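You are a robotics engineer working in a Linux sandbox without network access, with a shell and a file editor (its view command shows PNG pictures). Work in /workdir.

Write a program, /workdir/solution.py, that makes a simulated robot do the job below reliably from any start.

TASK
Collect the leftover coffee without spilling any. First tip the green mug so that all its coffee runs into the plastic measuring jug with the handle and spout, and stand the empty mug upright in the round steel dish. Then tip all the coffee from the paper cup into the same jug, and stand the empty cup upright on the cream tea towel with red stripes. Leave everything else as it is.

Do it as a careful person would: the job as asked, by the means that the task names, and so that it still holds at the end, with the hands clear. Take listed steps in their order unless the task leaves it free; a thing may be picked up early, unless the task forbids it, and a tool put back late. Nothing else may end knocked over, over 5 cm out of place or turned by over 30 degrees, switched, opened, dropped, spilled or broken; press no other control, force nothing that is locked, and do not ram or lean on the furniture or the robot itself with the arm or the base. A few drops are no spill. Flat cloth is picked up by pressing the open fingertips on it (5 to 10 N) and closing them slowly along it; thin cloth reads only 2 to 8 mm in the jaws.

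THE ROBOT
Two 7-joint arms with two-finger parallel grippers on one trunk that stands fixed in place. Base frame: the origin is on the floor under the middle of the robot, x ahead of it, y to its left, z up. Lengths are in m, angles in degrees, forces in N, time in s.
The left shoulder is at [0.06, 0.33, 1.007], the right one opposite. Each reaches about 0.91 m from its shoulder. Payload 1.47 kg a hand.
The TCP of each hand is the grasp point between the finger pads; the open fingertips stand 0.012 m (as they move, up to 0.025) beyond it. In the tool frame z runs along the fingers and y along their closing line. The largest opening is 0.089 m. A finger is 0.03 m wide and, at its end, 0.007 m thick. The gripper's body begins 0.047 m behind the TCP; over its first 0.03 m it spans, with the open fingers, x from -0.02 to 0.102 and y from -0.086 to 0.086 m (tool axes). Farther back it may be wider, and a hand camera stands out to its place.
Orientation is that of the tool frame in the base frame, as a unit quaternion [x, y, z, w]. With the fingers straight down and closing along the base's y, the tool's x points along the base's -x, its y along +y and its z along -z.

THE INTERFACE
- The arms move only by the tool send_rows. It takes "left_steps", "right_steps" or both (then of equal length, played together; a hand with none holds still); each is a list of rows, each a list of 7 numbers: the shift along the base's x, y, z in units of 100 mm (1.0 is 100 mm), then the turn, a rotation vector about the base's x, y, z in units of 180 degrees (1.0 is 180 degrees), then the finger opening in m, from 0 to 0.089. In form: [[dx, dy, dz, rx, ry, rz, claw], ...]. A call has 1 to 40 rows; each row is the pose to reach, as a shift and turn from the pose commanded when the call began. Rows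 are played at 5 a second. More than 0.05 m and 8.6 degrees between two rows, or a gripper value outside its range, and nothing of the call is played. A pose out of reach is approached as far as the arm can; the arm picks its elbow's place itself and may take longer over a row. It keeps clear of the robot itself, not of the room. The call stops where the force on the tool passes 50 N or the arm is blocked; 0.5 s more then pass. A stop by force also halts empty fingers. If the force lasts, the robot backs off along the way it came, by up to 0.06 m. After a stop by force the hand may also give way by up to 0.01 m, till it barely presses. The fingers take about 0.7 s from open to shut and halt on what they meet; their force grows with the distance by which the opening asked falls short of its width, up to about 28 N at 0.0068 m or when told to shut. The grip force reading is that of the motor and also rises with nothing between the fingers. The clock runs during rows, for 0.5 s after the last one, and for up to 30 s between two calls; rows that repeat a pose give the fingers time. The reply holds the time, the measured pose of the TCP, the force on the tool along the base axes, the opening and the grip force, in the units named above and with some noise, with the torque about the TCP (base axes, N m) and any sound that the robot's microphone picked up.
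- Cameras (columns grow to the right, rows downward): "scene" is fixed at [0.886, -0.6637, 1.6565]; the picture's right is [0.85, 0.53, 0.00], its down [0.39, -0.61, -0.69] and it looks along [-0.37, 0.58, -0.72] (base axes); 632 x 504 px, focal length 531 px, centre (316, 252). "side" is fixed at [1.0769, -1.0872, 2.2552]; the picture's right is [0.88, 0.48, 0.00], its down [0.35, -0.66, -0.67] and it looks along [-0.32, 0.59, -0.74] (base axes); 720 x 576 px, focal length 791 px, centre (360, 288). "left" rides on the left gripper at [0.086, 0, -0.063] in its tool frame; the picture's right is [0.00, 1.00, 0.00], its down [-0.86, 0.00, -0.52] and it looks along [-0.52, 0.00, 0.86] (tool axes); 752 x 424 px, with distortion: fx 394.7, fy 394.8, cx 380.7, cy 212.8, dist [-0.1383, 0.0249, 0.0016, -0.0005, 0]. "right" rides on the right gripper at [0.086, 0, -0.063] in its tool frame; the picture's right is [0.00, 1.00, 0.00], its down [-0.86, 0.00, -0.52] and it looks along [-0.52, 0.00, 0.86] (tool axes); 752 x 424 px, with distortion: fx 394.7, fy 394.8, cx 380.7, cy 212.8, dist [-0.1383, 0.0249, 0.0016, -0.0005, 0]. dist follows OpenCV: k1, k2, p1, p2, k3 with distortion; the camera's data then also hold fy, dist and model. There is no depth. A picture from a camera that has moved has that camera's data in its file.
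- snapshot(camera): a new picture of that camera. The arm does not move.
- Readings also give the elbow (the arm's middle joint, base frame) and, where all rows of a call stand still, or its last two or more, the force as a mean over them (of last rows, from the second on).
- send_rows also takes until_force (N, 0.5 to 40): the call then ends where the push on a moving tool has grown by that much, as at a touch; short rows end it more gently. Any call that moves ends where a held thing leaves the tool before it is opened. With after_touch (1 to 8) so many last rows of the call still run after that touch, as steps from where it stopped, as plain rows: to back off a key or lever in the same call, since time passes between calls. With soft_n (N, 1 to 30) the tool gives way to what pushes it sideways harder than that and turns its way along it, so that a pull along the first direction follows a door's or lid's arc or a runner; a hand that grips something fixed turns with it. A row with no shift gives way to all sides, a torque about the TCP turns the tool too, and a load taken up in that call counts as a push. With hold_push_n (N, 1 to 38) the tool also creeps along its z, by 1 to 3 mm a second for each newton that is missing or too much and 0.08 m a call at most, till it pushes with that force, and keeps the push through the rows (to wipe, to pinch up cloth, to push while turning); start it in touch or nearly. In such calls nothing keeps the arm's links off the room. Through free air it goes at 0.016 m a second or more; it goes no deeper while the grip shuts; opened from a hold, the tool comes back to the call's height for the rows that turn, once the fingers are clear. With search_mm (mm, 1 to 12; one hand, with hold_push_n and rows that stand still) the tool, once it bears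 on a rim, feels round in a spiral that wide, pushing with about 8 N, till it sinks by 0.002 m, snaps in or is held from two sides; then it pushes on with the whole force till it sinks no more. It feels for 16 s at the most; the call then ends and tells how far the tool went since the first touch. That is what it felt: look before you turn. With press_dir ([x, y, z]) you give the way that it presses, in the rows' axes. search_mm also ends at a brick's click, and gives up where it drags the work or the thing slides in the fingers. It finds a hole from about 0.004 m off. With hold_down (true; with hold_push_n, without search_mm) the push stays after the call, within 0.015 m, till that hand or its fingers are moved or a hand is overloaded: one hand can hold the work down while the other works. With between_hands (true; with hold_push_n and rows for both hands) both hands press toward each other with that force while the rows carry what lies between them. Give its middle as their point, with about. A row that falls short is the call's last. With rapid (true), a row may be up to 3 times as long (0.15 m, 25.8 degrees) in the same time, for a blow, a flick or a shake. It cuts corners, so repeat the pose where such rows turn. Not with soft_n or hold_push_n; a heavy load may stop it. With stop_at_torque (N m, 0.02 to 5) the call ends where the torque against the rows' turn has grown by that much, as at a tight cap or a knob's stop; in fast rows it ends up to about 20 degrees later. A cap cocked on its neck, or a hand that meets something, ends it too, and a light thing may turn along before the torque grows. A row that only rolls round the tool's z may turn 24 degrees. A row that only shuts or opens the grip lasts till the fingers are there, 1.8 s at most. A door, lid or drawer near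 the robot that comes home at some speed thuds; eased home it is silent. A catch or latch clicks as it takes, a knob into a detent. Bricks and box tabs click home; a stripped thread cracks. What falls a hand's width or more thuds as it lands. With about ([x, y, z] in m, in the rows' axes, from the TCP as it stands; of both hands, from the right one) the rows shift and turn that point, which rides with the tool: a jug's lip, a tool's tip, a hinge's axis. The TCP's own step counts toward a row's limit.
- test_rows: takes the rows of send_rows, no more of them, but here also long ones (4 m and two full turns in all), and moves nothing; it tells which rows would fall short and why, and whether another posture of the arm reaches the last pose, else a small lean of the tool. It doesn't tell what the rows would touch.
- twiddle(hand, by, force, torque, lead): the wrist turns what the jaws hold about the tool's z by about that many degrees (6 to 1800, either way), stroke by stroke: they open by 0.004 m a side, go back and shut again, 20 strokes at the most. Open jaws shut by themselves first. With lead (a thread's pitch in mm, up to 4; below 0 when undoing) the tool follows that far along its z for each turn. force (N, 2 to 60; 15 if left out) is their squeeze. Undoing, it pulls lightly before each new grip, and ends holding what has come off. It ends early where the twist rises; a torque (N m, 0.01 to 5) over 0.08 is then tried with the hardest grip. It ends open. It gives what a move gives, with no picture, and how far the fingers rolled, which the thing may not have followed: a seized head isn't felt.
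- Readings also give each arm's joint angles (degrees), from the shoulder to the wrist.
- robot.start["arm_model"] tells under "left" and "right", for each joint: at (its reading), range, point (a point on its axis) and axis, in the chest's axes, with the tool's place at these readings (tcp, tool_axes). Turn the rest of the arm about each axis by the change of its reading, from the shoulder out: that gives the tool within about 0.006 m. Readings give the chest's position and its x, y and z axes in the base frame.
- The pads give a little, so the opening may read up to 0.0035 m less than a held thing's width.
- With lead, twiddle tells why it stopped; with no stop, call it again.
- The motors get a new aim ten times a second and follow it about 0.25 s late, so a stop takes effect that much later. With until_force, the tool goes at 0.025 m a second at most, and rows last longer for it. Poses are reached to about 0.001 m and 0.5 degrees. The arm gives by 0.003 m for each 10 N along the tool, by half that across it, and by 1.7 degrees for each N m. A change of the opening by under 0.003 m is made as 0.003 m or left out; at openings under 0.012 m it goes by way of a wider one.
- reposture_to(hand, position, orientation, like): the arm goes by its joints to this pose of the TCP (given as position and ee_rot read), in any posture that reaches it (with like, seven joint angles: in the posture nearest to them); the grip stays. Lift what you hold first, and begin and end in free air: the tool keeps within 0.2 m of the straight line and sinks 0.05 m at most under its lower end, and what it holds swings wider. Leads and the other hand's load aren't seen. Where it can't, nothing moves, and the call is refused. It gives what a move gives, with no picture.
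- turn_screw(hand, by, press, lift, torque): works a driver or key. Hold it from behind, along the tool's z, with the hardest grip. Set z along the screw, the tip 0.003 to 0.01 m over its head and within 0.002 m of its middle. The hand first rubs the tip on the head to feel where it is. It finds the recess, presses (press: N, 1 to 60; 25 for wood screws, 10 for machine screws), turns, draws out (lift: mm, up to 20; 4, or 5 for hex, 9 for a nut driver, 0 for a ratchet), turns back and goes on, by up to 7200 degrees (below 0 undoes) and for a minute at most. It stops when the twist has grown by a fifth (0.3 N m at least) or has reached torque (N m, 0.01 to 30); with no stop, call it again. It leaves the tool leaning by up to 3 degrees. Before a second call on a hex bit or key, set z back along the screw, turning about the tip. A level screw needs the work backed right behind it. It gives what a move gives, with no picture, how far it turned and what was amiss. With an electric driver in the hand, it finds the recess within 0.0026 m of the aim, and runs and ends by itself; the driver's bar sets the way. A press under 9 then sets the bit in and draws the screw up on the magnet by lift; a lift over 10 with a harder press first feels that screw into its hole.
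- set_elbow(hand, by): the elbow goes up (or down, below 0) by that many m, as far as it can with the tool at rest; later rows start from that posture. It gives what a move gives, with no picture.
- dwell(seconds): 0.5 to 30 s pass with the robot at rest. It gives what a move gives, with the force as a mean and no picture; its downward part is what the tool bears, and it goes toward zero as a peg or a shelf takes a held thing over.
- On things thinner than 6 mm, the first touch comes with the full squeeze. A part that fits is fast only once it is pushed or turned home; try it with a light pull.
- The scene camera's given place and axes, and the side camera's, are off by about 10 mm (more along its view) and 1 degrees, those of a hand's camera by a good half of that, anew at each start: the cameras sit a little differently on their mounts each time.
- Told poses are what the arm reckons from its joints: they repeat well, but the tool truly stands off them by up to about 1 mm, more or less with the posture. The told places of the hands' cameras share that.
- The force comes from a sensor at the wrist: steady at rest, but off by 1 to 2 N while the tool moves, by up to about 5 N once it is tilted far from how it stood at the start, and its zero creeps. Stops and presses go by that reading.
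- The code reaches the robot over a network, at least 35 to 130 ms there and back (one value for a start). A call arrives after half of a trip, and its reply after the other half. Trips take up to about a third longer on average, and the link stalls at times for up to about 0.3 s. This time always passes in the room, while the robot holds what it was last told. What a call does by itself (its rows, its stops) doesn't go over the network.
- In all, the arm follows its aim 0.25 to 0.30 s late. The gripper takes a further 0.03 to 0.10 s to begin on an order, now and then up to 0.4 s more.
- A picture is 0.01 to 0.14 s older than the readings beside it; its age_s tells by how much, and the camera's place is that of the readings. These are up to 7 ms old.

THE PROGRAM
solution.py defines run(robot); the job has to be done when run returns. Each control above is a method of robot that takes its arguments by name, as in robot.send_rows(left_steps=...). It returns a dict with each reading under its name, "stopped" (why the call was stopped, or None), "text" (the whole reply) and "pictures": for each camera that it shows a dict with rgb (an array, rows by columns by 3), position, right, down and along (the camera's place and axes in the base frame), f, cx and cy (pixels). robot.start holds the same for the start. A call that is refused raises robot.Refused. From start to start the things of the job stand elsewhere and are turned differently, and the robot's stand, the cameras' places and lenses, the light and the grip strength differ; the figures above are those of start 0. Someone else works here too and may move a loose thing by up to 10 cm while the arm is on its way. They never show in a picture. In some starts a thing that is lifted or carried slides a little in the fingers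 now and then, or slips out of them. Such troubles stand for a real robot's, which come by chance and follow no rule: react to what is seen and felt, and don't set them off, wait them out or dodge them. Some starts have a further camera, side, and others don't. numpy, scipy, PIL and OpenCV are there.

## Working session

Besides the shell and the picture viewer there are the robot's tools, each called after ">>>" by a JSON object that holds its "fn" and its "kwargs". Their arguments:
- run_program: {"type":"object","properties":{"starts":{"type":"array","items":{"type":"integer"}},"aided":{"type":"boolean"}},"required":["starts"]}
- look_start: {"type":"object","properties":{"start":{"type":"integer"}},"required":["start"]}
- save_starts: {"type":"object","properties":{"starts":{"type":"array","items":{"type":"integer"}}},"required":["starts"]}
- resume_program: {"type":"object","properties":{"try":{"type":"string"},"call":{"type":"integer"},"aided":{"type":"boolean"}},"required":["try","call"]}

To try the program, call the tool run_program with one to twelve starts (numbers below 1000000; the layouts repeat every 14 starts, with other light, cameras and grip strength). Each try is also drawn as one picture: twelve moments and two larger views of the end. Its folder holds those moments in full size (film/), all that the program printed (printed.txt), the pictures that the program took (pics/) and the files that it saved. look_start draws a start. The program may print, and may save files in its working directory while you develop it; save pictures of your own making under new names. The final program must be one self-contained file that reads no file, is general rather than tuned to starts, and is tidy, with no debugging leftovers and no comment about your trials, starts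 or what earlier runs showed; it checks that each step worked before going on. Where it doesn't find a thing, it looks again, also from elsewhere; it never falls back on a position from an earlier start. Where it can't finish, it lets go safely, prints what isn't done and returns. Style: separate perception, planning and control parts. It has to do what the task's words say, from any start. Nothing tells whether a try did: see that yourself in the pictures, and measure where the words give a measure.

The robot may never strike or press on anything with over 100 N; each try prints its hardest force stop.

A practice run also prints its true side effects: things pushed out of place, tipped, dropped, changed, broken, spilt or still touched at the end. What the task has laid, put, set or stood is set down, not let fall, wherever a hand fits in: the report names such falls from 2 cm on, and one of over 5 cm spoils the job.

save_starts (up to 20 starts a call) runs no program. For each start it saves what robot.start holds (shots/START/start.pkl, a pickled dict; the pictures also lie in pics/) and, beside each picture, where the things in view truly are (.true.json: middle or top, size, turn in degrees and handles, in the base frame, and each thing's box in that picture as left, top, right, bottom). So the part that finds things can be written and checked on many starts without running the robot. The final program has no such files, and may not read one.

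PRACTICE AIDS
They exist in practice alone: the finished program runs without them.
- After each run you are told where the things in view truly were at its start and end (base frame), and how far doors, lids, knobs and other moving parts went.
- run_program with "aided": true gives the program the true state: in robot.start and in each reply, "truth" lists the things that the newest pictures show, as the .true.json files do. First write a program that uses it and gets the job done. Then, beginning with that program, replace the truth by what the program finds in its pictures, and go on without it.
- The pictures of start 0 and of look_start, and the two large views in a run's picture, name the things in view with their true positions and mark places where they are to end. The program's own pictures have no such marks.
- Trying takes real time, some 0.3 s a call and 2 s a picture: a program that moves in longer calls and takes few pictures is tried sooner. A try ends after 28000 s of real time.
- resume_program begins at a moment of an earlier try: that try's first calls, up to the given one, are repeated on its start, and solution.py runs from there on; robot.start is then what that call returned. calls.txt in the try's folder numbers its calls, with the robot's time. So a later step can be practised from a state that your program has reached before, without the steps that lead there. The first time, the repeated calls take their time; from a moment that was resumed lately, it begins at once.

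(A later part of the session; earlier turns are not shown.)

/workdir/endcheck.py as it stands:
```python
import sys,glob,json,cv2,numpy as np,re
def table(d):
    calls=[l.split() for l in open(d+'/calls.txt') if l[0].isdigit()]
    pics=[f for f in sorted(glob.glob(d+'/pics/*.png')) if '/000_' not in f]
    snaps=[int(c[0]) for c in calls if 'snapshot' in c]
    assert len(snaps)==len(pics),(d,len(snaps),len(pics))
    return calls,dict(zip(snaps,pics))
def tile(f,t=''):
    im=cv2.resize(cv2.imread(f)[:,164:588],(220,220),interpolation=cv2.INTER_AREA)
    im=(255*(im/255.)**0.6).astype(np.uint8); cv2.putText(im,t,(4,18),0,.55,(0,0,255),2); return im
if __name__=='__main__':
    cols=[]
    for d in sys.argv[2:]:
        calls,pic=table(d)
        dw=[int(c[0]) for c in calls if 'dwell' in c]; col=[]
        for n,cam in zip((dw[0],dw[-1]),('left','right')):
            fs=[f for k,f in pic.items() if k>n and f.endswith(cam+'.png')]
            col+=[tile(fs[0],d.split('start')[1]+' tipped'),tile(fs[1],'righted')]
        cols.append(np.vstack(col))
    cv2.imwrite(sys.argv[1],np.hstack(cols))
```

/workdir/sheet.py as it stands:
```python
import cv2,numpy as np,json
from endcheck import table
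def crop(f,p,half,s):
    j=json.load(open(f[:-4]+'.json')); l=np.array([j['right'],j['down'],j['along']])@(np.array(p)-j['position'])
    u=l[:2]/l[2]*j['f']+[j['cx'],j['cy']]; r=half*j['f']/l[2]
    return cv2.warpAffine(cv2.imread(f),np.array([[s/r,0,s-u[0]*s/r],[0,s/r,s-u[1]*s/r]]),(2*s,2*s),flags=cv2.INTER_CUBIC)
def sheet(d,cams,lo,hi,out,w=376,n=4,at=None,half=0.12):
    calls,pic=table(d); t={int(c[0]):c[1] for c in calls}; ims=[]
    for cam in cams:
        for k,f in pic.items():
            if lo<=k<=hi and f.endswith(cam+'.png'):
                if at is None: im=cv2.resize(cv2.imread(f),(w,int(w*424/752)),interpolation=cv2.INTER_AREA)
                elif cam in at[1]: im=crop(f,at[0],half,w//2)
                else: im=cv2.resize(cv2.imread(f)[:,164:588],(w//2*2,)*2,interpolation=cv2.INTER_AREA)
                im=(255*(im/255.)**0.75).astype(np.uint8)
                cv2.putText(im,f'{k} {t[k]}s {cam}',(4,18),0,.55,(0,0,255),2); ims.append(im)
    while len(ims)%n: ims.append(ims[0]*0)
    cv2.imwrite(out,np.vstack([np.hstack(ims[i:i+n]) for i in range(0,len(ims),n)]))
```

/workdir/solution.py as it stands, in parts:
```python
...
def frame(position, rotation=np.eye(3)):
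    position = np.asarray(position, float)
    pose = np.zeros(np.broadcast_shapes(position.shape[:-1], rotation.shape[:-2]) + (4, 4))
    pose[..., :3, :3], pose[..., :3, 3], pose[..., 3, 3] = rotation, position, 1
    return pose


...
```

View /workdir/v/mug24.png

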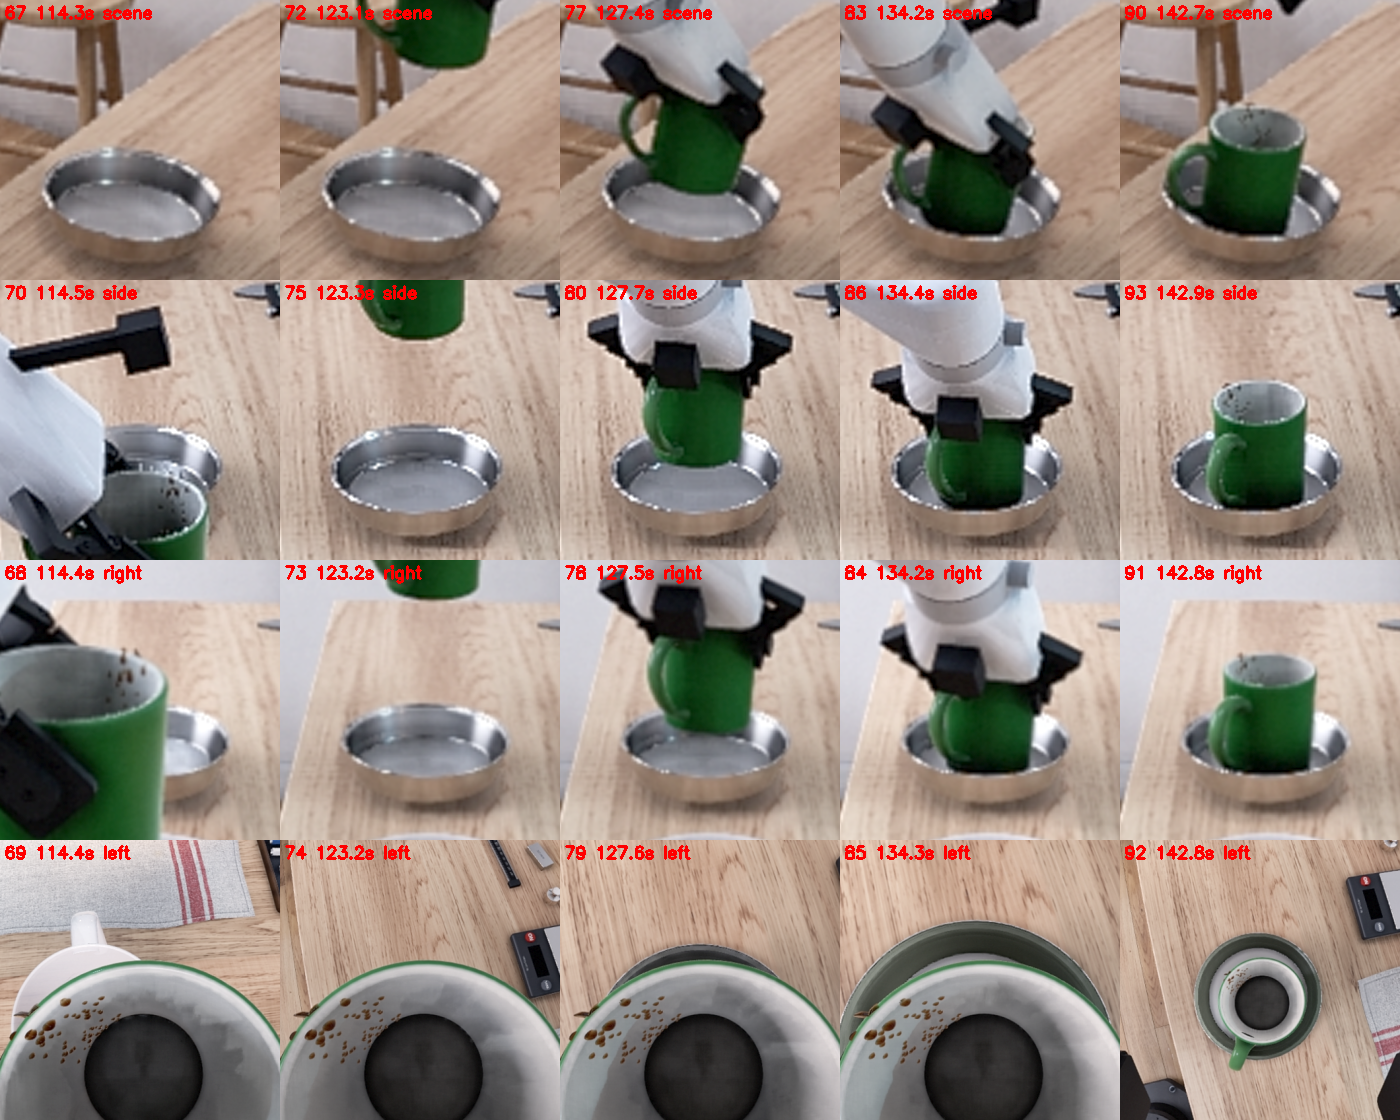

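>>> {"fn": "run_program", "kwargs": {"starts": [48211,137950,265403,391777,504126,688889,912340]}}

```text
start 48211: the program ran to its end; ended at 279 s after 204 calls; force stops 0; side effects: none; picture: runs/014_start48211/film.png
truly, at the start (base frame, m): mug middle [0.382, 0.148, 0.807], turned -13.0 degrees; measuring jug middle [0.416, -0.152, 0.832], turned -9.0 degrees; parts dish top [0.414, 0.441, 0.774], turned 23.0 degrees; paper cup middle [0.507, -0.505, 0.816], turned 164.0 degrees; striped linen tea towel middle [0.791, 0.05, 0.761], its own corners [[0.581, 0.355, 0.761], [0.584, -0.245, 0.761], [1.007, -0.248, 0.761], [1.003, 0.351, 0.762]], 100% lying open
truly, at the end (base frame, m): mug middle [0.425, 0.441, 0.821], turned 68.0 degrees; measuring jug middle [0.416, -0.152, 0.832], turned -9.0 degrees; paper cup middle [0.707, 0.048, 0.817], turned -158.0 degrees; striped linen tea towel middle [0.791, 0.05, 0.761], its own corners [[0.581, 0.355, 0.761], [0.584, -0.245, 0.761], [1.007, -0.248, 0.761], [1.004, 0.351, 0.762]], 100% lying open; white slider pen middle [0.69, -0.346, 0.769], turned -92.0 degrees; steel carabiner middle [0.619, -0.329, 0.767], turned -82.0 degrees; blue slider pen middle [0.716, -0.35, 0.769], turned -87.0 degrees; carabiner gate middle [0.606, -0.33, 0.767], turned to -0.0 degrees (shut 0.0, open 32.0); orange slider pen middle [0.663, -0.352, 0.769], turned -86.0 degrees; white pen thumb slider middle [0.69, -0.356, 0.776], slid to 0.0 (shut 0.0, open 0.008); blue pen thumb slider middle [0.716, -0.36, 0.776], slid to 0.0 (shut 0.0, open 0.008); orange pen thumb slider middle [0.664, -0.362, 0.776], slid to 0.0 (shut 0.0, open 0.008); steel parts dish middle [0.414, 0.441, 0.781], turned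 23.0 degrees; turntable key middle [0.766, -0.368, 0.777], slid to -0.0 (shut 0.0, open 0.002); turntable platter middle [0.848, -0.368, 0.792], turned to -0.0 degrees (shut 0.0, open 360.0); capsule cap middle [0.62, -0.397, 0.802], turned -90.0 degrees
truly, parts that move: tare key slides from 0 (shut) to 2 (open) mm: -0 at the start, -0 to -0 on the way, -0 at the end; scale power key slides from 0 (shut) to 2 (open) mm: -0 at the start, -0 to -0 on the way, -0 at the end; gauge zero key slides from 0 (shut) to 2 (open) mm: -0 at the start, -0 to -0 on the way, -0 at the end; gauge power key slides from 0 (shut) to 2 (open) mm: -0 at the start, -0 to -0 on the way, -0 at the end; contact arm turns from 0 (shut) to 78 (open) degrees: -0 at the start, -0 to -0 on the way, -0 at the end; lifting lever turns from 0 (shut) to 38 (open) degrees: -0 at the start, -0 to -0 on the way, -0 at the end; fob light button slides from 0 (shut) to 2 (open) mm: -0 at the start, -0 to -0 on the way, -0 at the end; carabiner gate turns from 0 (shut) to 32 (open) degrees: -0 at the start, -0 to -0 on the way, -0 at the end
Done.

start 137950: the program ran to its end; ended at 245 s after 176 calls; force stops 0; side effects: none; picture: runs/014_start137950/film.png
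truly, at the start (base frame, m): mug middle [0.492, 0.195, 0.807], turned -128.0 degrees; measuring jug middle [0.446, -0.056, 0.832], turned -124.0 degrees; parts dish top [0.512, 0.465, 0.774], turned 26.0 degrees; paper cup middle [0.425, -0.356, 0.816], turned -28.0 degrees; striped linen tea towel middle [0.841, 0.05, 0.761], its own corners [[0.631, 0.355, 0.761], [0.634, -0.245, 0.761], [1.056, -0.249, 0.761], [1.054, 0.351, 0.762]], 100% lying open
truly, at the end (base frame, m): mug middle [0.509, 0.446, 0.821], turned -101.0 degrees; measuring jug middle [0.446, -0.056, 0.832], turned -124.0 degrees; parts dish top [0.512, 0.465, 0.774], turned 26.0 degrees; paper cup middle [0.826, 0.055, 0.817], turned -79.0 degrees; striped linen tea towel middle [0.841, 0.05, 0.761], its own corners [[0.631, 0.355, 0.761], [0.634, -0.245, 0.761], [1.056, -0.249, 0.761], [1.054, 0.351, 0.762]], 100% lying open; steel parts dish middle [0.512, 0.465, 0.781], turned 26.0 degrees; tare key middle [0.676, 0.416, 0.777], slid to -0.0 (shut 0.0, open 0.002); white slider pen middle [0.74, -0.346, 0.769], turned -92.0 degrees; blue slider pen middle [0.766, -0.35, 0.769], turned -87.0 degrees; show case lid middle [1.127, -0.02, 0.79], turned to -0.0 degrees (shut 0.0, open 100.0); steel carabiner middle [0.669, -0.329, 0.767], turned -82.0 degrees; white pen thumb slider middle [0.74, -0.356, 0.776], slid to 0.0 (shut 0.0, open 0.008); orange slider pen middle [0.713, -0.352, 0.769], turned -86.0 degrees; blue pen thumb slider middle [0.766, -0.36, 0.776], slid to 0.0 (shut 0.0, open 0.008); carabiner gate middle [0.656, -0.33, 0.767], turned to -0.0 degrees (shut 0.0, open 32.0); turntable key middle [0.816, -0.368, 0.777], slid to -0.0 (shut 0.0, open 0.002)
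truly, parts that move: tare key slides from 0 (shut) to 2 (open) mm: -0 at the start, -0 to -0 on the way, -0 at the end; scale power key slides from 0 (shut) to 2 (open) mm: -0 at the start, -0 to -0 on the way, -0 at the end; gauge zero key slides from 0 (shut) to 2 (open) mm: -0 at the start, -0 to -0 on the way, -0 at the end; gauge power key slides from 0 (shut) to 2 (open) mm: -0 at the start, -0 to -0 on the way, -0 at the end; fob light button slides from 0 (shut) to 2 (open) mm: -0 at the start, -0 to -0 on the way, -0 at the end; carabiner gate turns from 0 (shut) to 32 (open) degrees: -0 at the start, -0 to -0 on the way, -0 at the end; orange pen thumb slider slides from 0 (shut) to 8 (open) mm: 0 at the start, 0 to 0 on the way, 0 at the end; white pen thumb slider slides from 0 (shut) to 8 (open) mm: 0 at the start, 0 to 0 on the way, 0 at the end
Done.

start 265403: the program ran to its end; ended at 256 s after 178 calls; force stops 0; side effects: none; picture: runs/014_start265403/film.png
truly, at the start (base frame, m): mug middle [0.451, 0.189, 0.807], turned 166.0 degrees; measuring jug middle [0.467, 0.033, 0.832], turned -90.0 degrees; parts dish top [0.493, 0.461, 0.774], turned -82.0 degrees; paper cup middle [0.523, -0.428, 0.816], turned 100.0 degrees; striped linen tea towel middle [0.841, 0.05, 0.761], its own corners [[0.631, 0.355, 0.761], [0.634, -0.245, 0.761], [1.057, -0.248, 0.761], [1.053, 0.351, 0.762]], 100% lying open
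truly, at the end (base frame, m): mug middle [0.483, 0.451, 0.821], turned -156.0 degrees; measuring jug middle [0.467, 0.033, 0.832], turned -90.0 degrees; parts dish top [0.493, 0.461, 0.774], turned -82.0 degrees; paper cup middle [0.831, 0.052, 0.817], turned 87.0 degrees; striped linen tea towel middle [0.841, 0.05, 0.761], its own corners [[0.631, 0.355, 0.761], [0.634, -0.245, 0.761], [1.057, -0.248, 0.761], [1.054, 0.351, 0.762]], 100% lying open; steel parts dish middle [0.493, 0.461, 0.781], turned -82.0 degrees; tare key middle [0.676, 0.416, 0.777], slid to -0.0 (shut 0.0, open 0.002); scale power key middle [0.68, 0.484, 0.777], slid to -0.0 (shut 0.0, open 0.002); white slider pen middle [0.74, -0.346, 0.769], turned -92.0 degrees; pocket scale middle [0.722, 0.448, 0.769], turned -93.0 degrees; blue slider pen middle [0.766, -0.35, 0.769], turned -87.0 degrees; show case lid middle [1.127, -0.02, 0.79], turned to -0.0 degrees (shut 0.0, open 100.0); steel carabiner middle [0.669, -0.329, 0.767], turned -82.0 degrees; white pen thumb slider middle [0.74, -0.356, 0.776], slid to 0.0 (shut 0.0, open 0.008); blue pen thumb slider middle [0.766, -0.36, 0.776], slid to 0.0 (shut 0.0, open 0.008); orange slider pen middle [0.713, -0.352, 0.769], turned -86.0 degrees
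truly, parts that move: tare key slides from 0 (shut) to 2 (open) mm: -0 at the start, -0 to -0 on the way, -0 at the end; scale power key slides from 0 (shut) to 2 (open) mm: -0 at the start, -0 to -0 on the way, -0 at the end; gauge zero key slides from 0 (shut) to 2 (open) mm: -0 at the start, -0 to -0 on the way, -0 at the end; gauge power key slides from 0 (shut) to 2 (open) mm: -0 at the start, -0 to -0 on the way, -0 at the end; fob light button slides from 0 (shut) to 2 (open) mm: -0 at the start, -0 to -0 on the way, -0 at the end; carabiner gate turns from 0 (shut) to 32 (open) degrees: -0 at the start, -0 to -0 on the way, -0 at the end; orange pen thumb slider slides from 0 (shut) to 8 (open) mm: 0 at the start, 0 to 0 on the way, 0 at the end; white pen thumb slider slides from 0 (shut) to 8 (open) mm: 0 at the start, 0 to 0 on the way, 0 at the end
Done.

start 391777: the program ran to its end; ended at 245 s after 176 calls; force stops 0; side effects: none; picture: runs/014_start391777/film.png
truly, at the start (base frame, m): mug middle [0.504, 0.186, 0.807], turned 15.0 degrees; measuring jug middle [0.558, -0.139, 0.832], turned -88.0 degrees; parts dish top [0.472, 0.487, 0.774], turned 19.0 degrees; paper cup middle [0.494, -0.402, 0.816], turned -75.0 degrees; striped linen tea towel middle [0.841, 0.05, 0.761], its own corners [[0.631, 0.355, 0.761], [0.634, -0.245, 0.761], [1.057, -0.248, 0.761], [1.053, 0.351, 0.762]], 100% lying open
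truly, at the end (base frame, m): mug middle [0.472, 0.5, 0.821], turned 108.0 degrees; measuring jug middle [0.558, -0.139, 0.832], turned -88.0 degrees; parts dish top [0.472, 0.487, 0.774], turned 19.0 degrees; paper cup middle [0.83, 0.058, 0.817], turned -11.0 degrees; striped linen tea towel middle [0.841, 0.05, 0.761], its own corners [[0.631, 0.355, 0.761], [0.634, -0.245, 0.761], [1.057, -0.248, 0.761], [1.053, 0.351, 0.762]], 100% lying open; lifting lever middle [0.91, 0.368, 0.851], turned to -0.0 degrees (shut 0.0, open 38.0); pocket scale middle [0.722, 0.448, 0.769], turned -93.0 degrees; steel parts dish middle [0.472, 0.487, 0.781], turned 19.0 degrees; white desk lamp middle [1.11, 0.216, 1.003], turned -90.0 degrees
truly, parts that move: tare key slides from 0 (shut) to 2 (open) mm: -0 at the start, -0 to -0 on the way, -0 at the end; scale power key slides from 0 (shut) to 2 (open) mm: -0 at the start, -0 to -0 on the way, -0 at the end; gauge zero key slides from 0 (shut) to 2 (open) mm: -0 at the start, -0 to -0 on the way, -0 at the end; gauge power key slides from 0 (shut) to 2 (open) mm: -0 at the start, -0 to -0 on the way, -0 at the end; fob light button slides from 0 (shut) to 2 (open) mm: -0 at the start, -0 to -0 on the way, -0 at the end; carabiner gate turns from 0 (shut) to 32 (open) degrees: -0 at the start, -0 to -0 on the way, -0 at the end; orange pen thumb slider slides from 0 (shut) to 8 (open) mm: 0 at the start, 0 to 0 on the way, 0 at the end; white pen thumb slider slides from 0 (shut) to 8 (open) mm: 0 at the start, 0 to 0 on the way, 0 at the end
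Done.

start 504126: the program ran to its end; ended at 285 s after 202 calls; force stops 0; side effects: none; picture: runs/014_start504126/film.png
truly, at the start (base frame, m): mug middle [0.533, 0.232, 0.807], turned 171.0 degrees; measuring jug middle [0.559, 0.024, 0.832], turned 2.0 degrees; parts dish top [0.545, 0.42, 0.774], turned 2.0 degrees; paper cup middle [0.534, -0.407, 0.816], turned 73.0 degrees; striped linen tea towel middle [0.891, 0.1, 0.761], its own corners [[0.681, 0.405, 0.761], [0.684, -0.195, 0.761], [1.106, -0.199, 0.761], [1.104, 0.401, 0.762]], 100% lying open
truly, at the end (base frame, m): mug middle [0.54, 0.407, 0.821], turned -131.0 degrees; measuring jug middle [0.559, 0.024, 0.832], turned 2.0 degrees; parts dish top [0.545, 0.42, 0.774], turned 2.0 degrees; paper cup middle [0.822, 0.039, 0.817], turned 85.0 degrees; striped linen tea towel middle [0.891, 0.1, 0.761], its own corners [[0.681, 0.405, 0.761], [0.684, -0.195, 0.761], [1.106, -0.199, 0.761], [1.104, 0.401, 0.762]], 100% lying open; steel parts dish middle [0.545, 0.42, 0.781], turned 2.0 degrees; steel carabiner middle [0.719, -0.279, 0.767], turned -82.0 degrees; white slider pen middle [0.79, -0.296, 0.769], turned -92.0 degrees; carabiner gate middle [0.706, -0.28, 0.767], turned to -0.0 degrees (shut 0.0, open 32.0); orange slider pen middle [0.763, -0.302, 0.769], turned -86.0 degrees; blue slider pen middle [0.816, -0.3, 0.769], turned -87.0 degrees; white pen thumb slider middle [0.79, -0.306, 0.776], slid to 0.0 (shut 0.0, open 0.008); tare key middle [0.726, 0.466, 0.777], slid to -0.0 (shut 0.0, open 0.002); orange pen thumb slider middle [0.764, -0.312, 0.776], slid to 0.0 (shut 0.0, open 0.008); blue pen thumb slider middle [0.816, -0.31, 0.776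], slid to 0.0 (shut 0.0, open 0.008); turntable key middle [0.866, -0.318, 0.777], slid to -0.0 (shut 0.0, open 0.002)
truly, parts that move: tare key slides from 0 (shut) to 2 (open) mm: -0 at the start, -0 to -0 on the way, -0 at the end; scale power key slides from 0 (shut) to 2 (open) mm: -0 at the start, -0 to -0 on the way, -0 at the end; fob light button slides from 0 (shut) to 2 (open) mm: -0 at the start, -0 to -0 on the way, -0 at the end; carabiner gate turns from 0 (shut) to 32 (open) degrees: -0 at the start, -0 to -0 on the way, -0 at the end; orange pen thumb slider slides from 0 (shut) to 8 (open) mm: 0 at the start, 0 to 0 on the way, 0 at the end; white pen thumb slider slides from 0 (shut) to 8 (open) mm: 0 at the start, 0 to 0 on the way, 0 at the end; blue pen thumb slider slides from 0 (shut) to 8 (open) mm: 0 at the start, 0 to 0 on the way, 0 at the end; show case lid turns from 0 (shut) to 100 (open) degrees: -0 at the start, -0 to -0 on the way, -0 at the end
Trying again: the paper cup slipped in the fingers.
Done.

start 688889: the program ran to its end; ended at 251 s after 184 calls; force stops 0; side effects: none; picture: runs/014_start688889/film.png
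truly, at the start (base frame, m): mug middle [0.451, 0.189, 0.807], turned 166.0 degrees; measuring jug middle [0.467, 0.033, 0.832], turned -90.0 degrees; parts dish top [0.493, 0.461, 0.774], turned -82.0 degrees; paper cup middle [0.523, -0.428, 0.816], turned 100.0 degrees; striped linen tea towel middle [0.841, 0.05, 0.761], its own corners [[0.631, 0.355, 0.761], [0.634, -0.245, 0.761], [1.056, -0.249, 0.761], [1.054, 0.351, 0.762]], 100% lying open
truly, at the end (base frame, m): mug middle [0.481, 0.453, 0.821], turned -156.0 degrees; measuring jug middle [0.467, 0.033, 0.832], turned -90.0 degrees; parts dish top [0.493, 0.461, 0.774], turned -82.0 degrees; paper cup middle [0.889, -0.076, 0.817], turned -154.0 degrees; striped linen tea towel middle [0.841, 0.05, 0.761], its own corners [[0.631, 0.355, 0.761], [0.634, -0.245, 0.761], [1.056, -0.249, 0.761], [1.054, 0.351, 0.762]], 100% lying open; steel parts dish middle [0.493, 0.461, 0.781], turned -82.0 degrees; blue slider pen middle [0.766, -0.35, 0.769], turned -87.0 degrees; white slider pen middle [0.74, -0.346, 0.769], turned -92.0 degrees; turntable key middle [0.816, -0.368, 0.777], slid to -0.0 (shut 0.0, open 0.002); orange slider pen middle [0.713, -0.352, 0.769], turned -86.0 degrees; steel carabiner middle [0.669, -0.329, 0.767], turned -82.0 degrees; turntable platter middle [0.898, -0.368, 0.792], turned to -0.0 degrees (shut 0.0, open 360.0); carabiner gate middle [0.656, -0.33, 0.767], turned to -0.0 degrees (shut 0.0, open 32.0); torch button middle [1.081, -0.265, 0.827], slid to -0.0 (shut 0.0, open 0.002); display turntable middle [0.887, -0.368, 0.774], turned -90.0 degrees; show case lid middle [1.127, -0.02, 0.79], turned to -0.0 degrees (shut 0.0, open 100.0)
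truly, parts that move: tare key slides from 0 (shut) to 2 (open) mm: -0 at the start, -0 to -0 on the way, -0 at the end; scale power key slides from 0 (shut) to 2 (open) mm: -0 at the start, -0 to -0 on the way, -0 at the end; gauge zero key slides from 0 (shut) to 2 (open) mm: -0 at the start, -0 to -0 on the way, -0 at the end; gauge power key slides from 0 (shut) to 2 (open) mm: -0 at the start, -0 to -0 on the way, -0 at the end; fob light button slides from 0 (shut) to 2 (open) mm: -0 at the start, -0 to -0 on the way, -0 at the end; carabiner gate turns from 0 (shut) to 32 (open) degrees: -0 at the start, -0 to -0 on the way, -0 at the end; orange pen thumb slider slides from 0 (shut) to 8 (open) mm: 0 at the start, 0 to 0 on the way, 0 at the end; blue pen thumb slider slides from 0 (shut) to 8 (open) mm: 0 at the start, 0 to 0 on the way, 0 at the end
Done.

start 912340: the program ran to its end; ended at 242 s after 174 calls; force stops 0; side effects: none; picture: runs/014_start912340/film.png
truly, at the start (base frame, m): mug middle [0.437, 0.153, 0.807], turned -76.0 degrees; measuring jug middle [0.467, -0.048, 0.832], turned -135.0 degrees; parts dish top [0.486, 0.4, 0.774], turned -102.0 degrees; paper cup middle [0.419, -0.384, 0.816], turned 62.0 degrees; striped linen tea towel middle [0.791, 0.05, 0.761], its own corners [[0.581, 0.355, 0.761], [0.584, -0.245, 0.761], [1.006, -0.249, 0.761], [1.004, 0.351, 0.762]], 100% lying open
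truly, at the end (base frame, m): mug middle [0.499, 0.389, 0.821], turned -24.0 degrees; measuring jug middle [0.467, -0.048, 0.832], turned -135.0 degrees; parts dish top [0.486, 0.4, 0.774], turned -102.0 degrees; paper cup middle [0.776, 0.055, 0.817], turned 38.0 degrees; striped linen tea towel middle [0.791, 0.05, 0.761], its own corners [[0.581, 0.355, 0.761], [0.584, -0.245, 0.761], [1.006, -0.249, 0.761], [1.004, 0.351, 0.762]], 100% lying open; steel parts dish middle [0.486, 0.4, 0.781], turned -102.0 degrees; tare key middle [0.626, 0.416, 0.777], slid to -0.0 (shut 0.0, open 0.002); scale power key middle [0.63, 0.484, 0.777], slid to -0.0 (shut 0.0, open 0.002); show case lid middle [1.077, -0.02, 0.79], turned to -0.0 degrees (shut 0.0, open 100.0); pocket scale middle [0.672, 0.448, 0.769], turned -93.0 degrees; blue slider pen middle [0.716, -0.35, 0.769], turned -87.0 degrees; white slider pen middle [0.69, -0.346, 0.769], turned -92.0 degrees; show case middle [1.078, -0.02, 0.773], turned -90.0 degrees; blue pen thumb slider middle [0.716, -0.36, 0.776], slid to 0.0 (shut 0.0, open 0.008); white pen thumb slider middle [0.69, -0.356, 0.776], slid to 0.0 (shut 0.0, open 0.008); steel carabiner middle [0.619, -0.329, 0.767], turned -82.0 degrees
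truly, parts that move: tare key slides from 0 (shut) to 2 (open) mm: -0 at the start, -0 to -0 on the way, -0 at the end; scale power key slides from 0 (shut) to 2 (open) mm: -0 at the start, -0 to -0 on the way, -0 at the end; gauge zero key slides from 0 (shut) to 2 (open) mm: -0 at the start, -0 to -0 on the way, -0 at the end; gauge power key slides from 0 (shut) to 2 (open) mm: -0 at the start, -0 to -0 on the way, -0 at the end; contact arm turns from 0 (shut) to 78 (open) degrees: -0 at the start, -0 to -0 on the way, -0 at the end; lifting lever turns from 0 (shut) to 38 (open) degrees: -0 at the start, -0 to -0 on the way, -0 at the end; fob light button slides from 0 (shut) to 2 (open) mm: -0 at the start, -0 to -0 on the way, -0 at the end; carabiner gate turns from 0 (shut) to 32 (open) degrees: -0 at the start, -0 to -0 on the way, -0 at the end
Done.
```

```bash
cd /workdir && python3 endcheck.py v/end14.png runs/014* && for s in 48211 504126 688889; do echo == $s; awk '$4!="snapshot" && NR>1 {printf "%s:%s%s ", $1,$2,substr($4,1,1)}' runs/014_start$s/calls.txt; echo; done; for d in runs/01[234]*; do ls $d/pics | grep -c side.png; done | tr '\n' ' '
```

```text
== 48211
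2:8.9r 7:11.3r 8:13.1r 17:46.4r 18:52.5r 23:60.2s 28:65.3s 33:68.8s 34:70.6s 39:75.7s 44:83.5s 49:89.2s 54:94.4s 59:102.0s 60:105.1d 65:113.7s 70:124.1s 75:128.3s 80:130.8s 81:134.7s 86:137.5s 91:140.3s 96:145.2s 101:148.1s 102:149.1s 107:153.8s 112:156.8s 113:160.6s 118:164.2s 119:166.8s 120:169.3s 125:176.6r 126:180.8r 131:189.9s 136:195.0s 141:198.2s 142:200.5s 147:205.8s 152:215.2s 157:220.6s 162:225.9s 167:234.2s 168:237.3d 173:246.4s 178:255.5s 183:260.3s 188:263.0s 189:267.2s 194:270.5s 195:273.5s 196:276.8s 
== 504126
2:8.2r 7:10.7r 8:12.7r 17:45.6r 18:51.3r 23:58.7s 28:63.5s 33:66.7s 34:68.6s 39:74.1s 44:80.5s 49:83.0s 50:86.8s 55:89.5s 56:93.0s 61:100.8s 62:103.9d 67:112.6s 72:121.5s 77:125.7s 82:128.3s 83:132.5s 88:135.9s 89:138.6s 90:140.8s 95:147.6r 96:152.1r 101:162.2s 106:167.6s 111:171.3s 112:173.1s 117:178.6s 122:188.7s 127:193.9s 132:198.8s 137:205.4s 138:206.9d 143:209.8s 144:214.7s 149:220.5s 154:223.5s 155:227.3s 160:232.6s 165:240.9s 166:244.0d 171:252.7s 176:260.6s 181:265.4s 186:268.3s 187:272.5s 192:276.2s 193:279.0s 194:282.3s 
== 688889
2:8.6r 7:10.7r 8:13.2r 17:42.7r 22:47.4r 23:51.2r 28:58.8s 33:63.8s 38:66.4s 39:68.2s 44:73.5s 49:76.7s 50:79.3s 55:84.4s 60:88.8s 65:91.5s 66:97.7s 67:100.8d 72:103.5s 73:110.3s 78:112.9s 79:119.1s 84:123.7s 89:126.4s 90:130.8s 95:134.1s 96:136.7s 97:139.1s 102:141.9r 103:151.2r 108:161.2s 113:166.3s 118:169.2s 119:171.0s 124:176.0s 129:179.5s 130:186.7s 135:189.4s 136:193.2s 141:197.8s 146:205.4s 147:208.5d 152:216.9s 157:220.5s 158:228.1s 163:232.7s 168:235.2s 169:239.7s 174:242.8s 175:245.8s 176:249.0s 
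33 33 33 33 33 33 33 33 33 33 33 33 40 33 33 33 33 39 38 34 33 
```

View /workdir/v/end14.png

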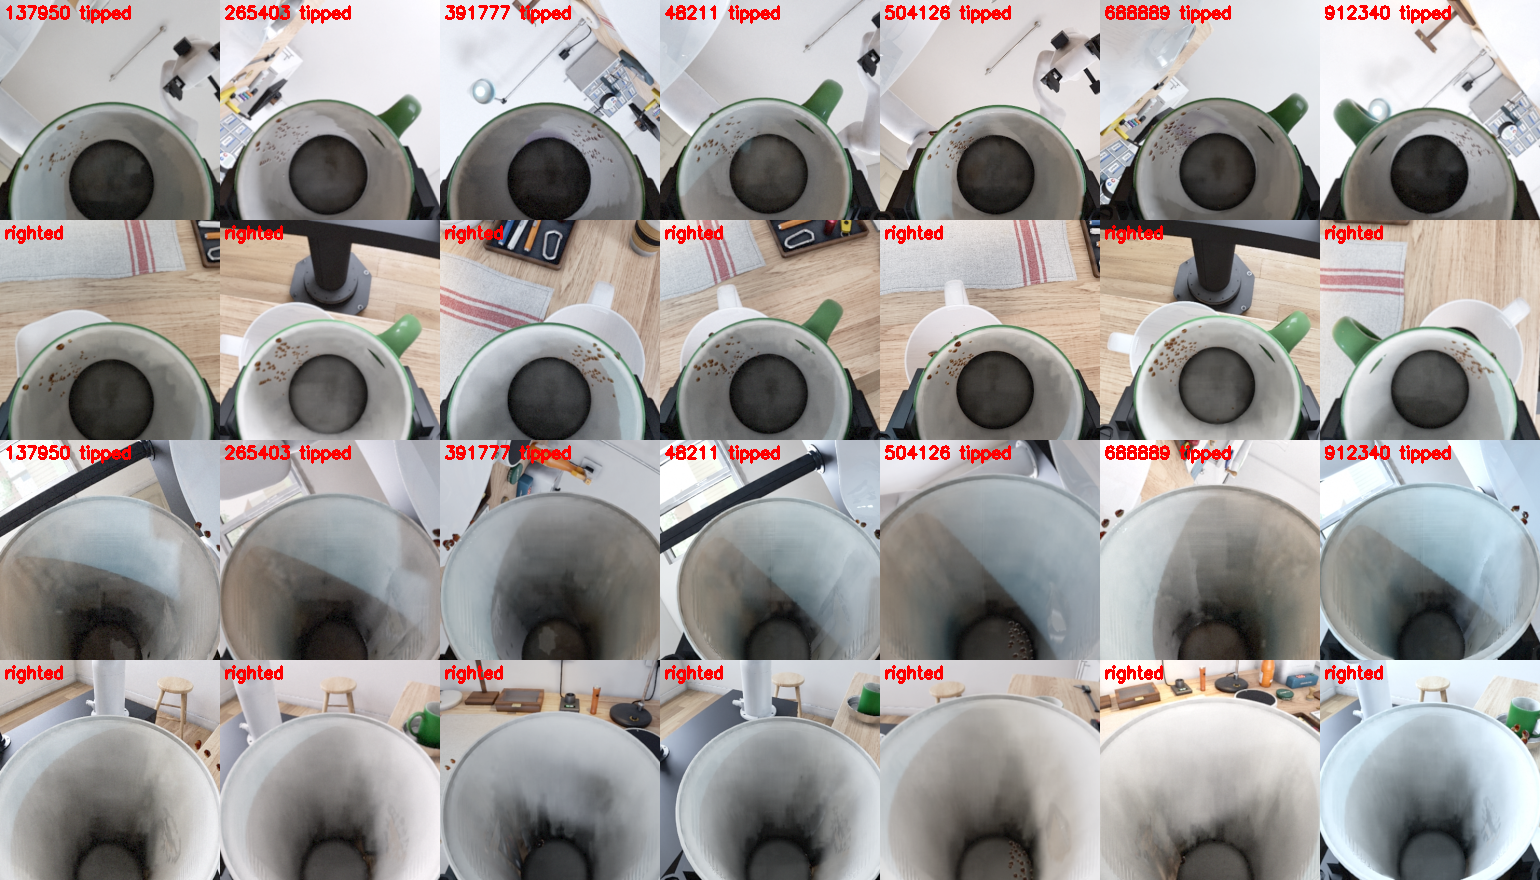

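```bash
cd /workdir && python3 -c "
from sheet import *
sheet('runs/014_start48211',['scene','side','right','left'],76,124,'v/mug48.png',w=200,n=8,at=([0.414,0.441,0.84],('scene','side','right')))
sheet('runs/014_start504126',['scene','side','left','right'],118,170,'v/cup50.png',w=176,n=9,at=([0.559,0.024,0.95],('scene','side','left')),half=0.16)"
```

```text
(no output)
```

View /workdir/v/mug48.png

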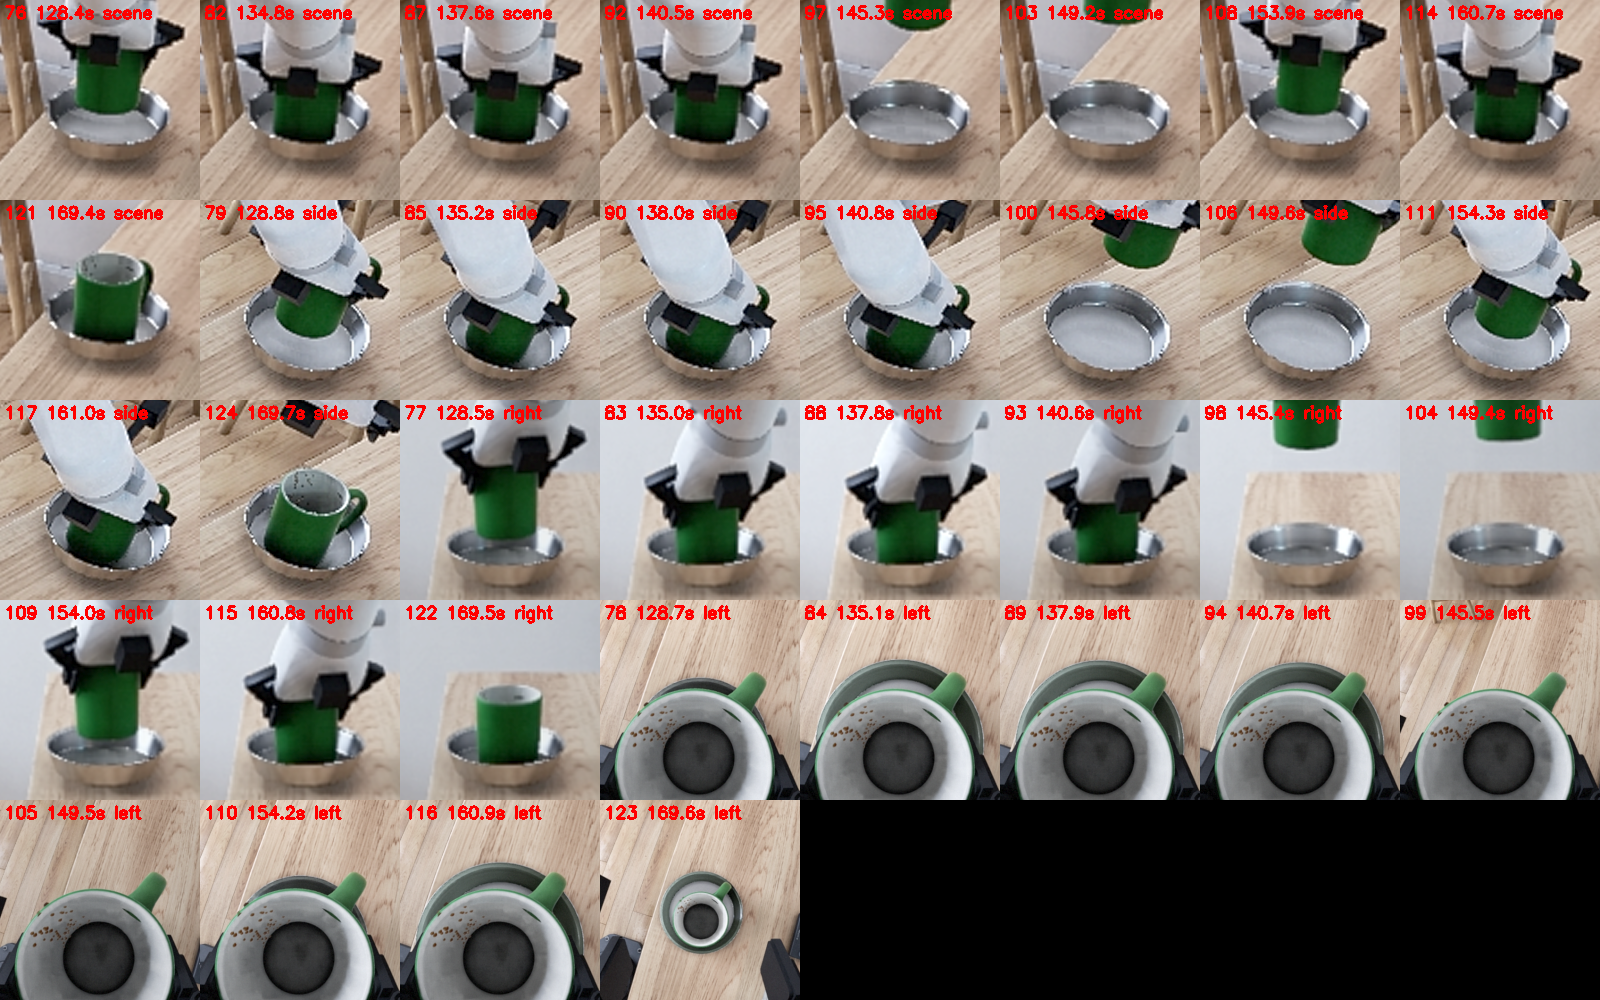

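View /workdir/v/cup50.png

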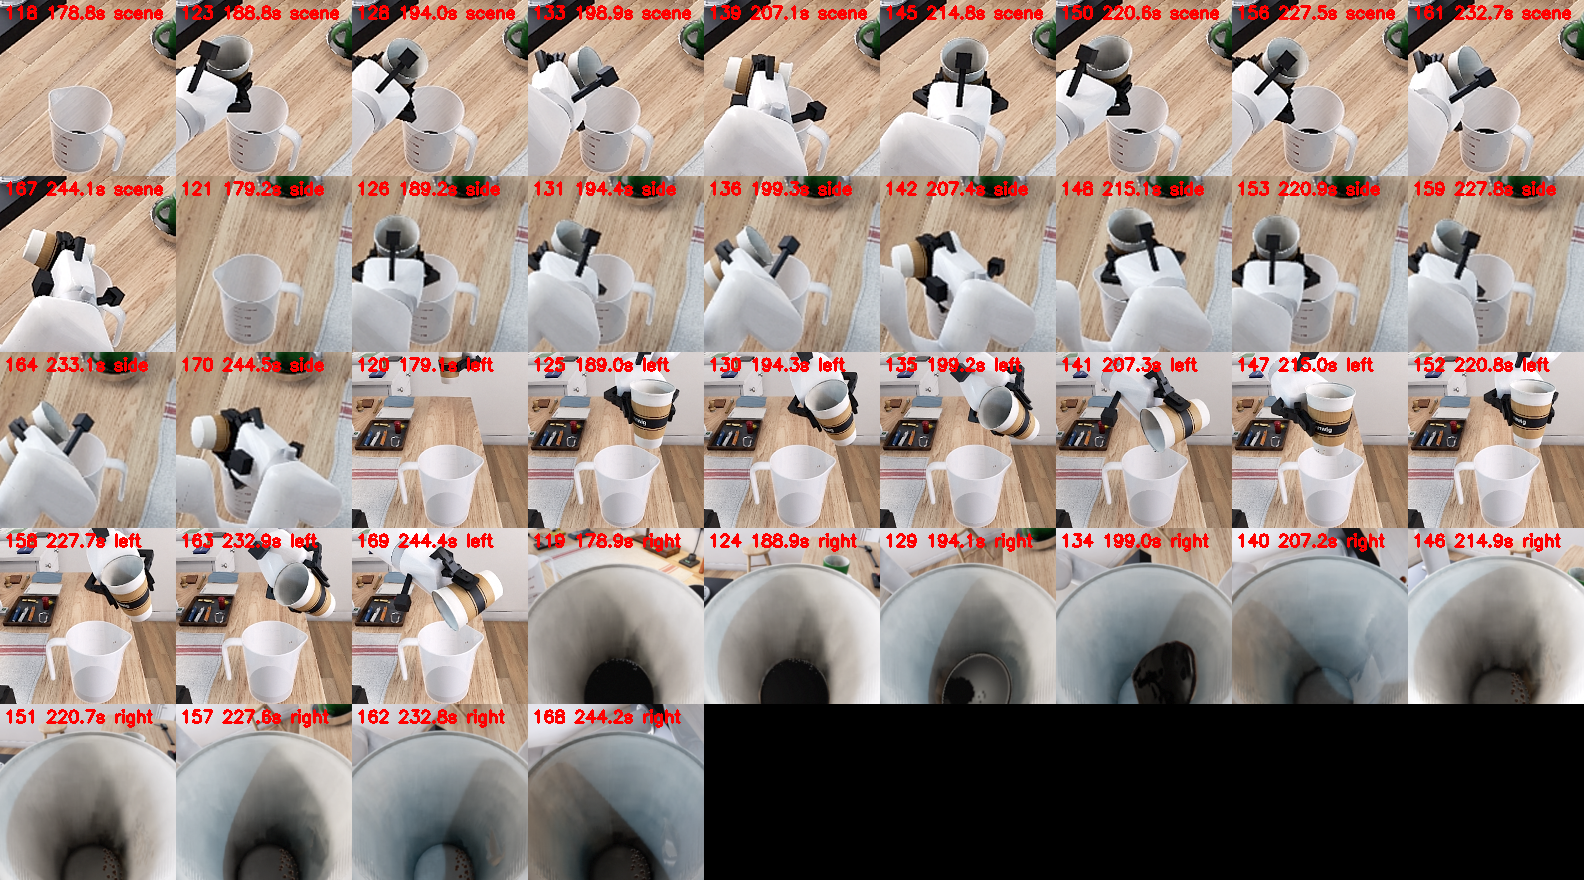

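```bash
cd /workdir && cat mk.sh && ls src && python3 - <<'E'
import json,glob,numpy as np
from endcheck import table
import solution as S
for d in sorted(glob.glob('runs/01[234]*'))+['runs/011_start2011']:
    calls,pic=table(d); dw=[int(c[0]) for c in calls if 'dwell' in c][0]
    rp=[int(c[0]) for c in calls if 'reposture_to' in c and int(c[0])>dw][0]
    out=[]
    for k,f in pic.items():
        if dw+10<k<rp and f.endswith('left.png'):
            j=json.load(open(f[:-4]+'.json')); cam=S.frame(j['position'],np.array([j['right'],j['down'],j['along']]).T)
            t=cam@np.linalg.inv(S.CAMERA_IN_TOOL)
            out.append(f"{k}:{t[2,3]:.4f}/{np.degrees(np.arcsin(-t[2,2])):.0f}")
    print(d.split('start')[1],' '.join(out))
E
```

```text
#!/bin/bash
cd /workdir
P="src/0_head.py src/1_see.py src/2_plan.py src/3_control.py src/4_job.py"
case $1 in
 dev) cat $P src/dev.py > solution.py;;
 faults) cat $P src/dev.py src/faults.py src/scen.py > solution.py;;
 final) cat $P | grep -v '^ *LOG' > solution.py;;
esac
python3 -m py_compile solution.py && wc -l solution.py
0_head.py
1_see.py
2_plan.py
3_control.py
4_job.py
dev.py
faults.py
scen.py
stub_see.py
3011 76:1.0078/46 81:0.8903/42 87:0.8493/42 94:1.0195/42
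3012 74:1.0122/44 79:0.8964/43 85:0.8517/43 92:1.0228/43
3013 74:1.0115/43 79:0.8962/46 85:0.8507/46 92:1.0234/46
3014 77:1.0137/52 82:0.8990/53 88:0.8549/54 95:1.0218/54
3015 76:1.0085/51 81:0.9025/47 87:0.8577/45 94:1.0218/45
3016 77:1.0092/57 82:0.8936/57 88:0.8491/56 95:1.0206/56
3017 74:1.0075/44 79:0.8915/44 85:0.8471/44 92:1.0189/44
3018 74:1.0073/46 79:0.8899/45 85:0.8476/46 92:1.0197/46
3019 76:1.0112/56 81:0.8954/59 87:0.8521/60 94:1.0218/60
3020 73:1.0097/45 78:0.8969/46 84:0.8517/46 91:1.0213/46
3021 76:1.0128/49 81:0.8986/49 87:0.8547/51 94:1.0219/51
3022 76:1.0077/47 81:0.8926/47 87:0.8488/48 94:1.0202/48
3023 76:1.0113/45 81:0.8967/49 87:0.8525/51 92:0.8522/50 97:0.8510/48 104:1.0211/48
3024 74:1.0095/45 79:0.8934/53 85:0.8526/52 92:1.0212/52
137950 77:1.0094/45 82:0.8943/48 88:0.8511/49 95:1.0213/49
265403 77:1.0098/46 82:0.8927/43 88:0.8507/42 95:1.0214/42
391777 76:1.0078/44 81:0.8918/45 87:0.8487/44 94:1.0205/44
48211 73:1.0089/44 78:0.8922/50 84:0.8518/51 89:0.8515/50 94:0.8506/49 99:1.0020/42 105:1.0098/50 110:0.8926/50 116:0.8517/51 123:1.0211/51
504126 75:1.0118/48 80:0.9013/56 86:0.8589/54 93:1.0190/54
688889 82:1.0097/44 87:0.8947/45 93:0.8499/46 100:1.0215/46
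912340 75:1.0104/49 80:0.8956/50 86:0.8497/49 93:1.0202/49
2011 75:1.0086/44 80:0.8943/50 86:0.8522/50 91:0.8518/50 96:0.8518/49 101:1.0045/39 107:1.0063/39 112:0.8922/40 118:0.8516/40 125:1.0213/40
```

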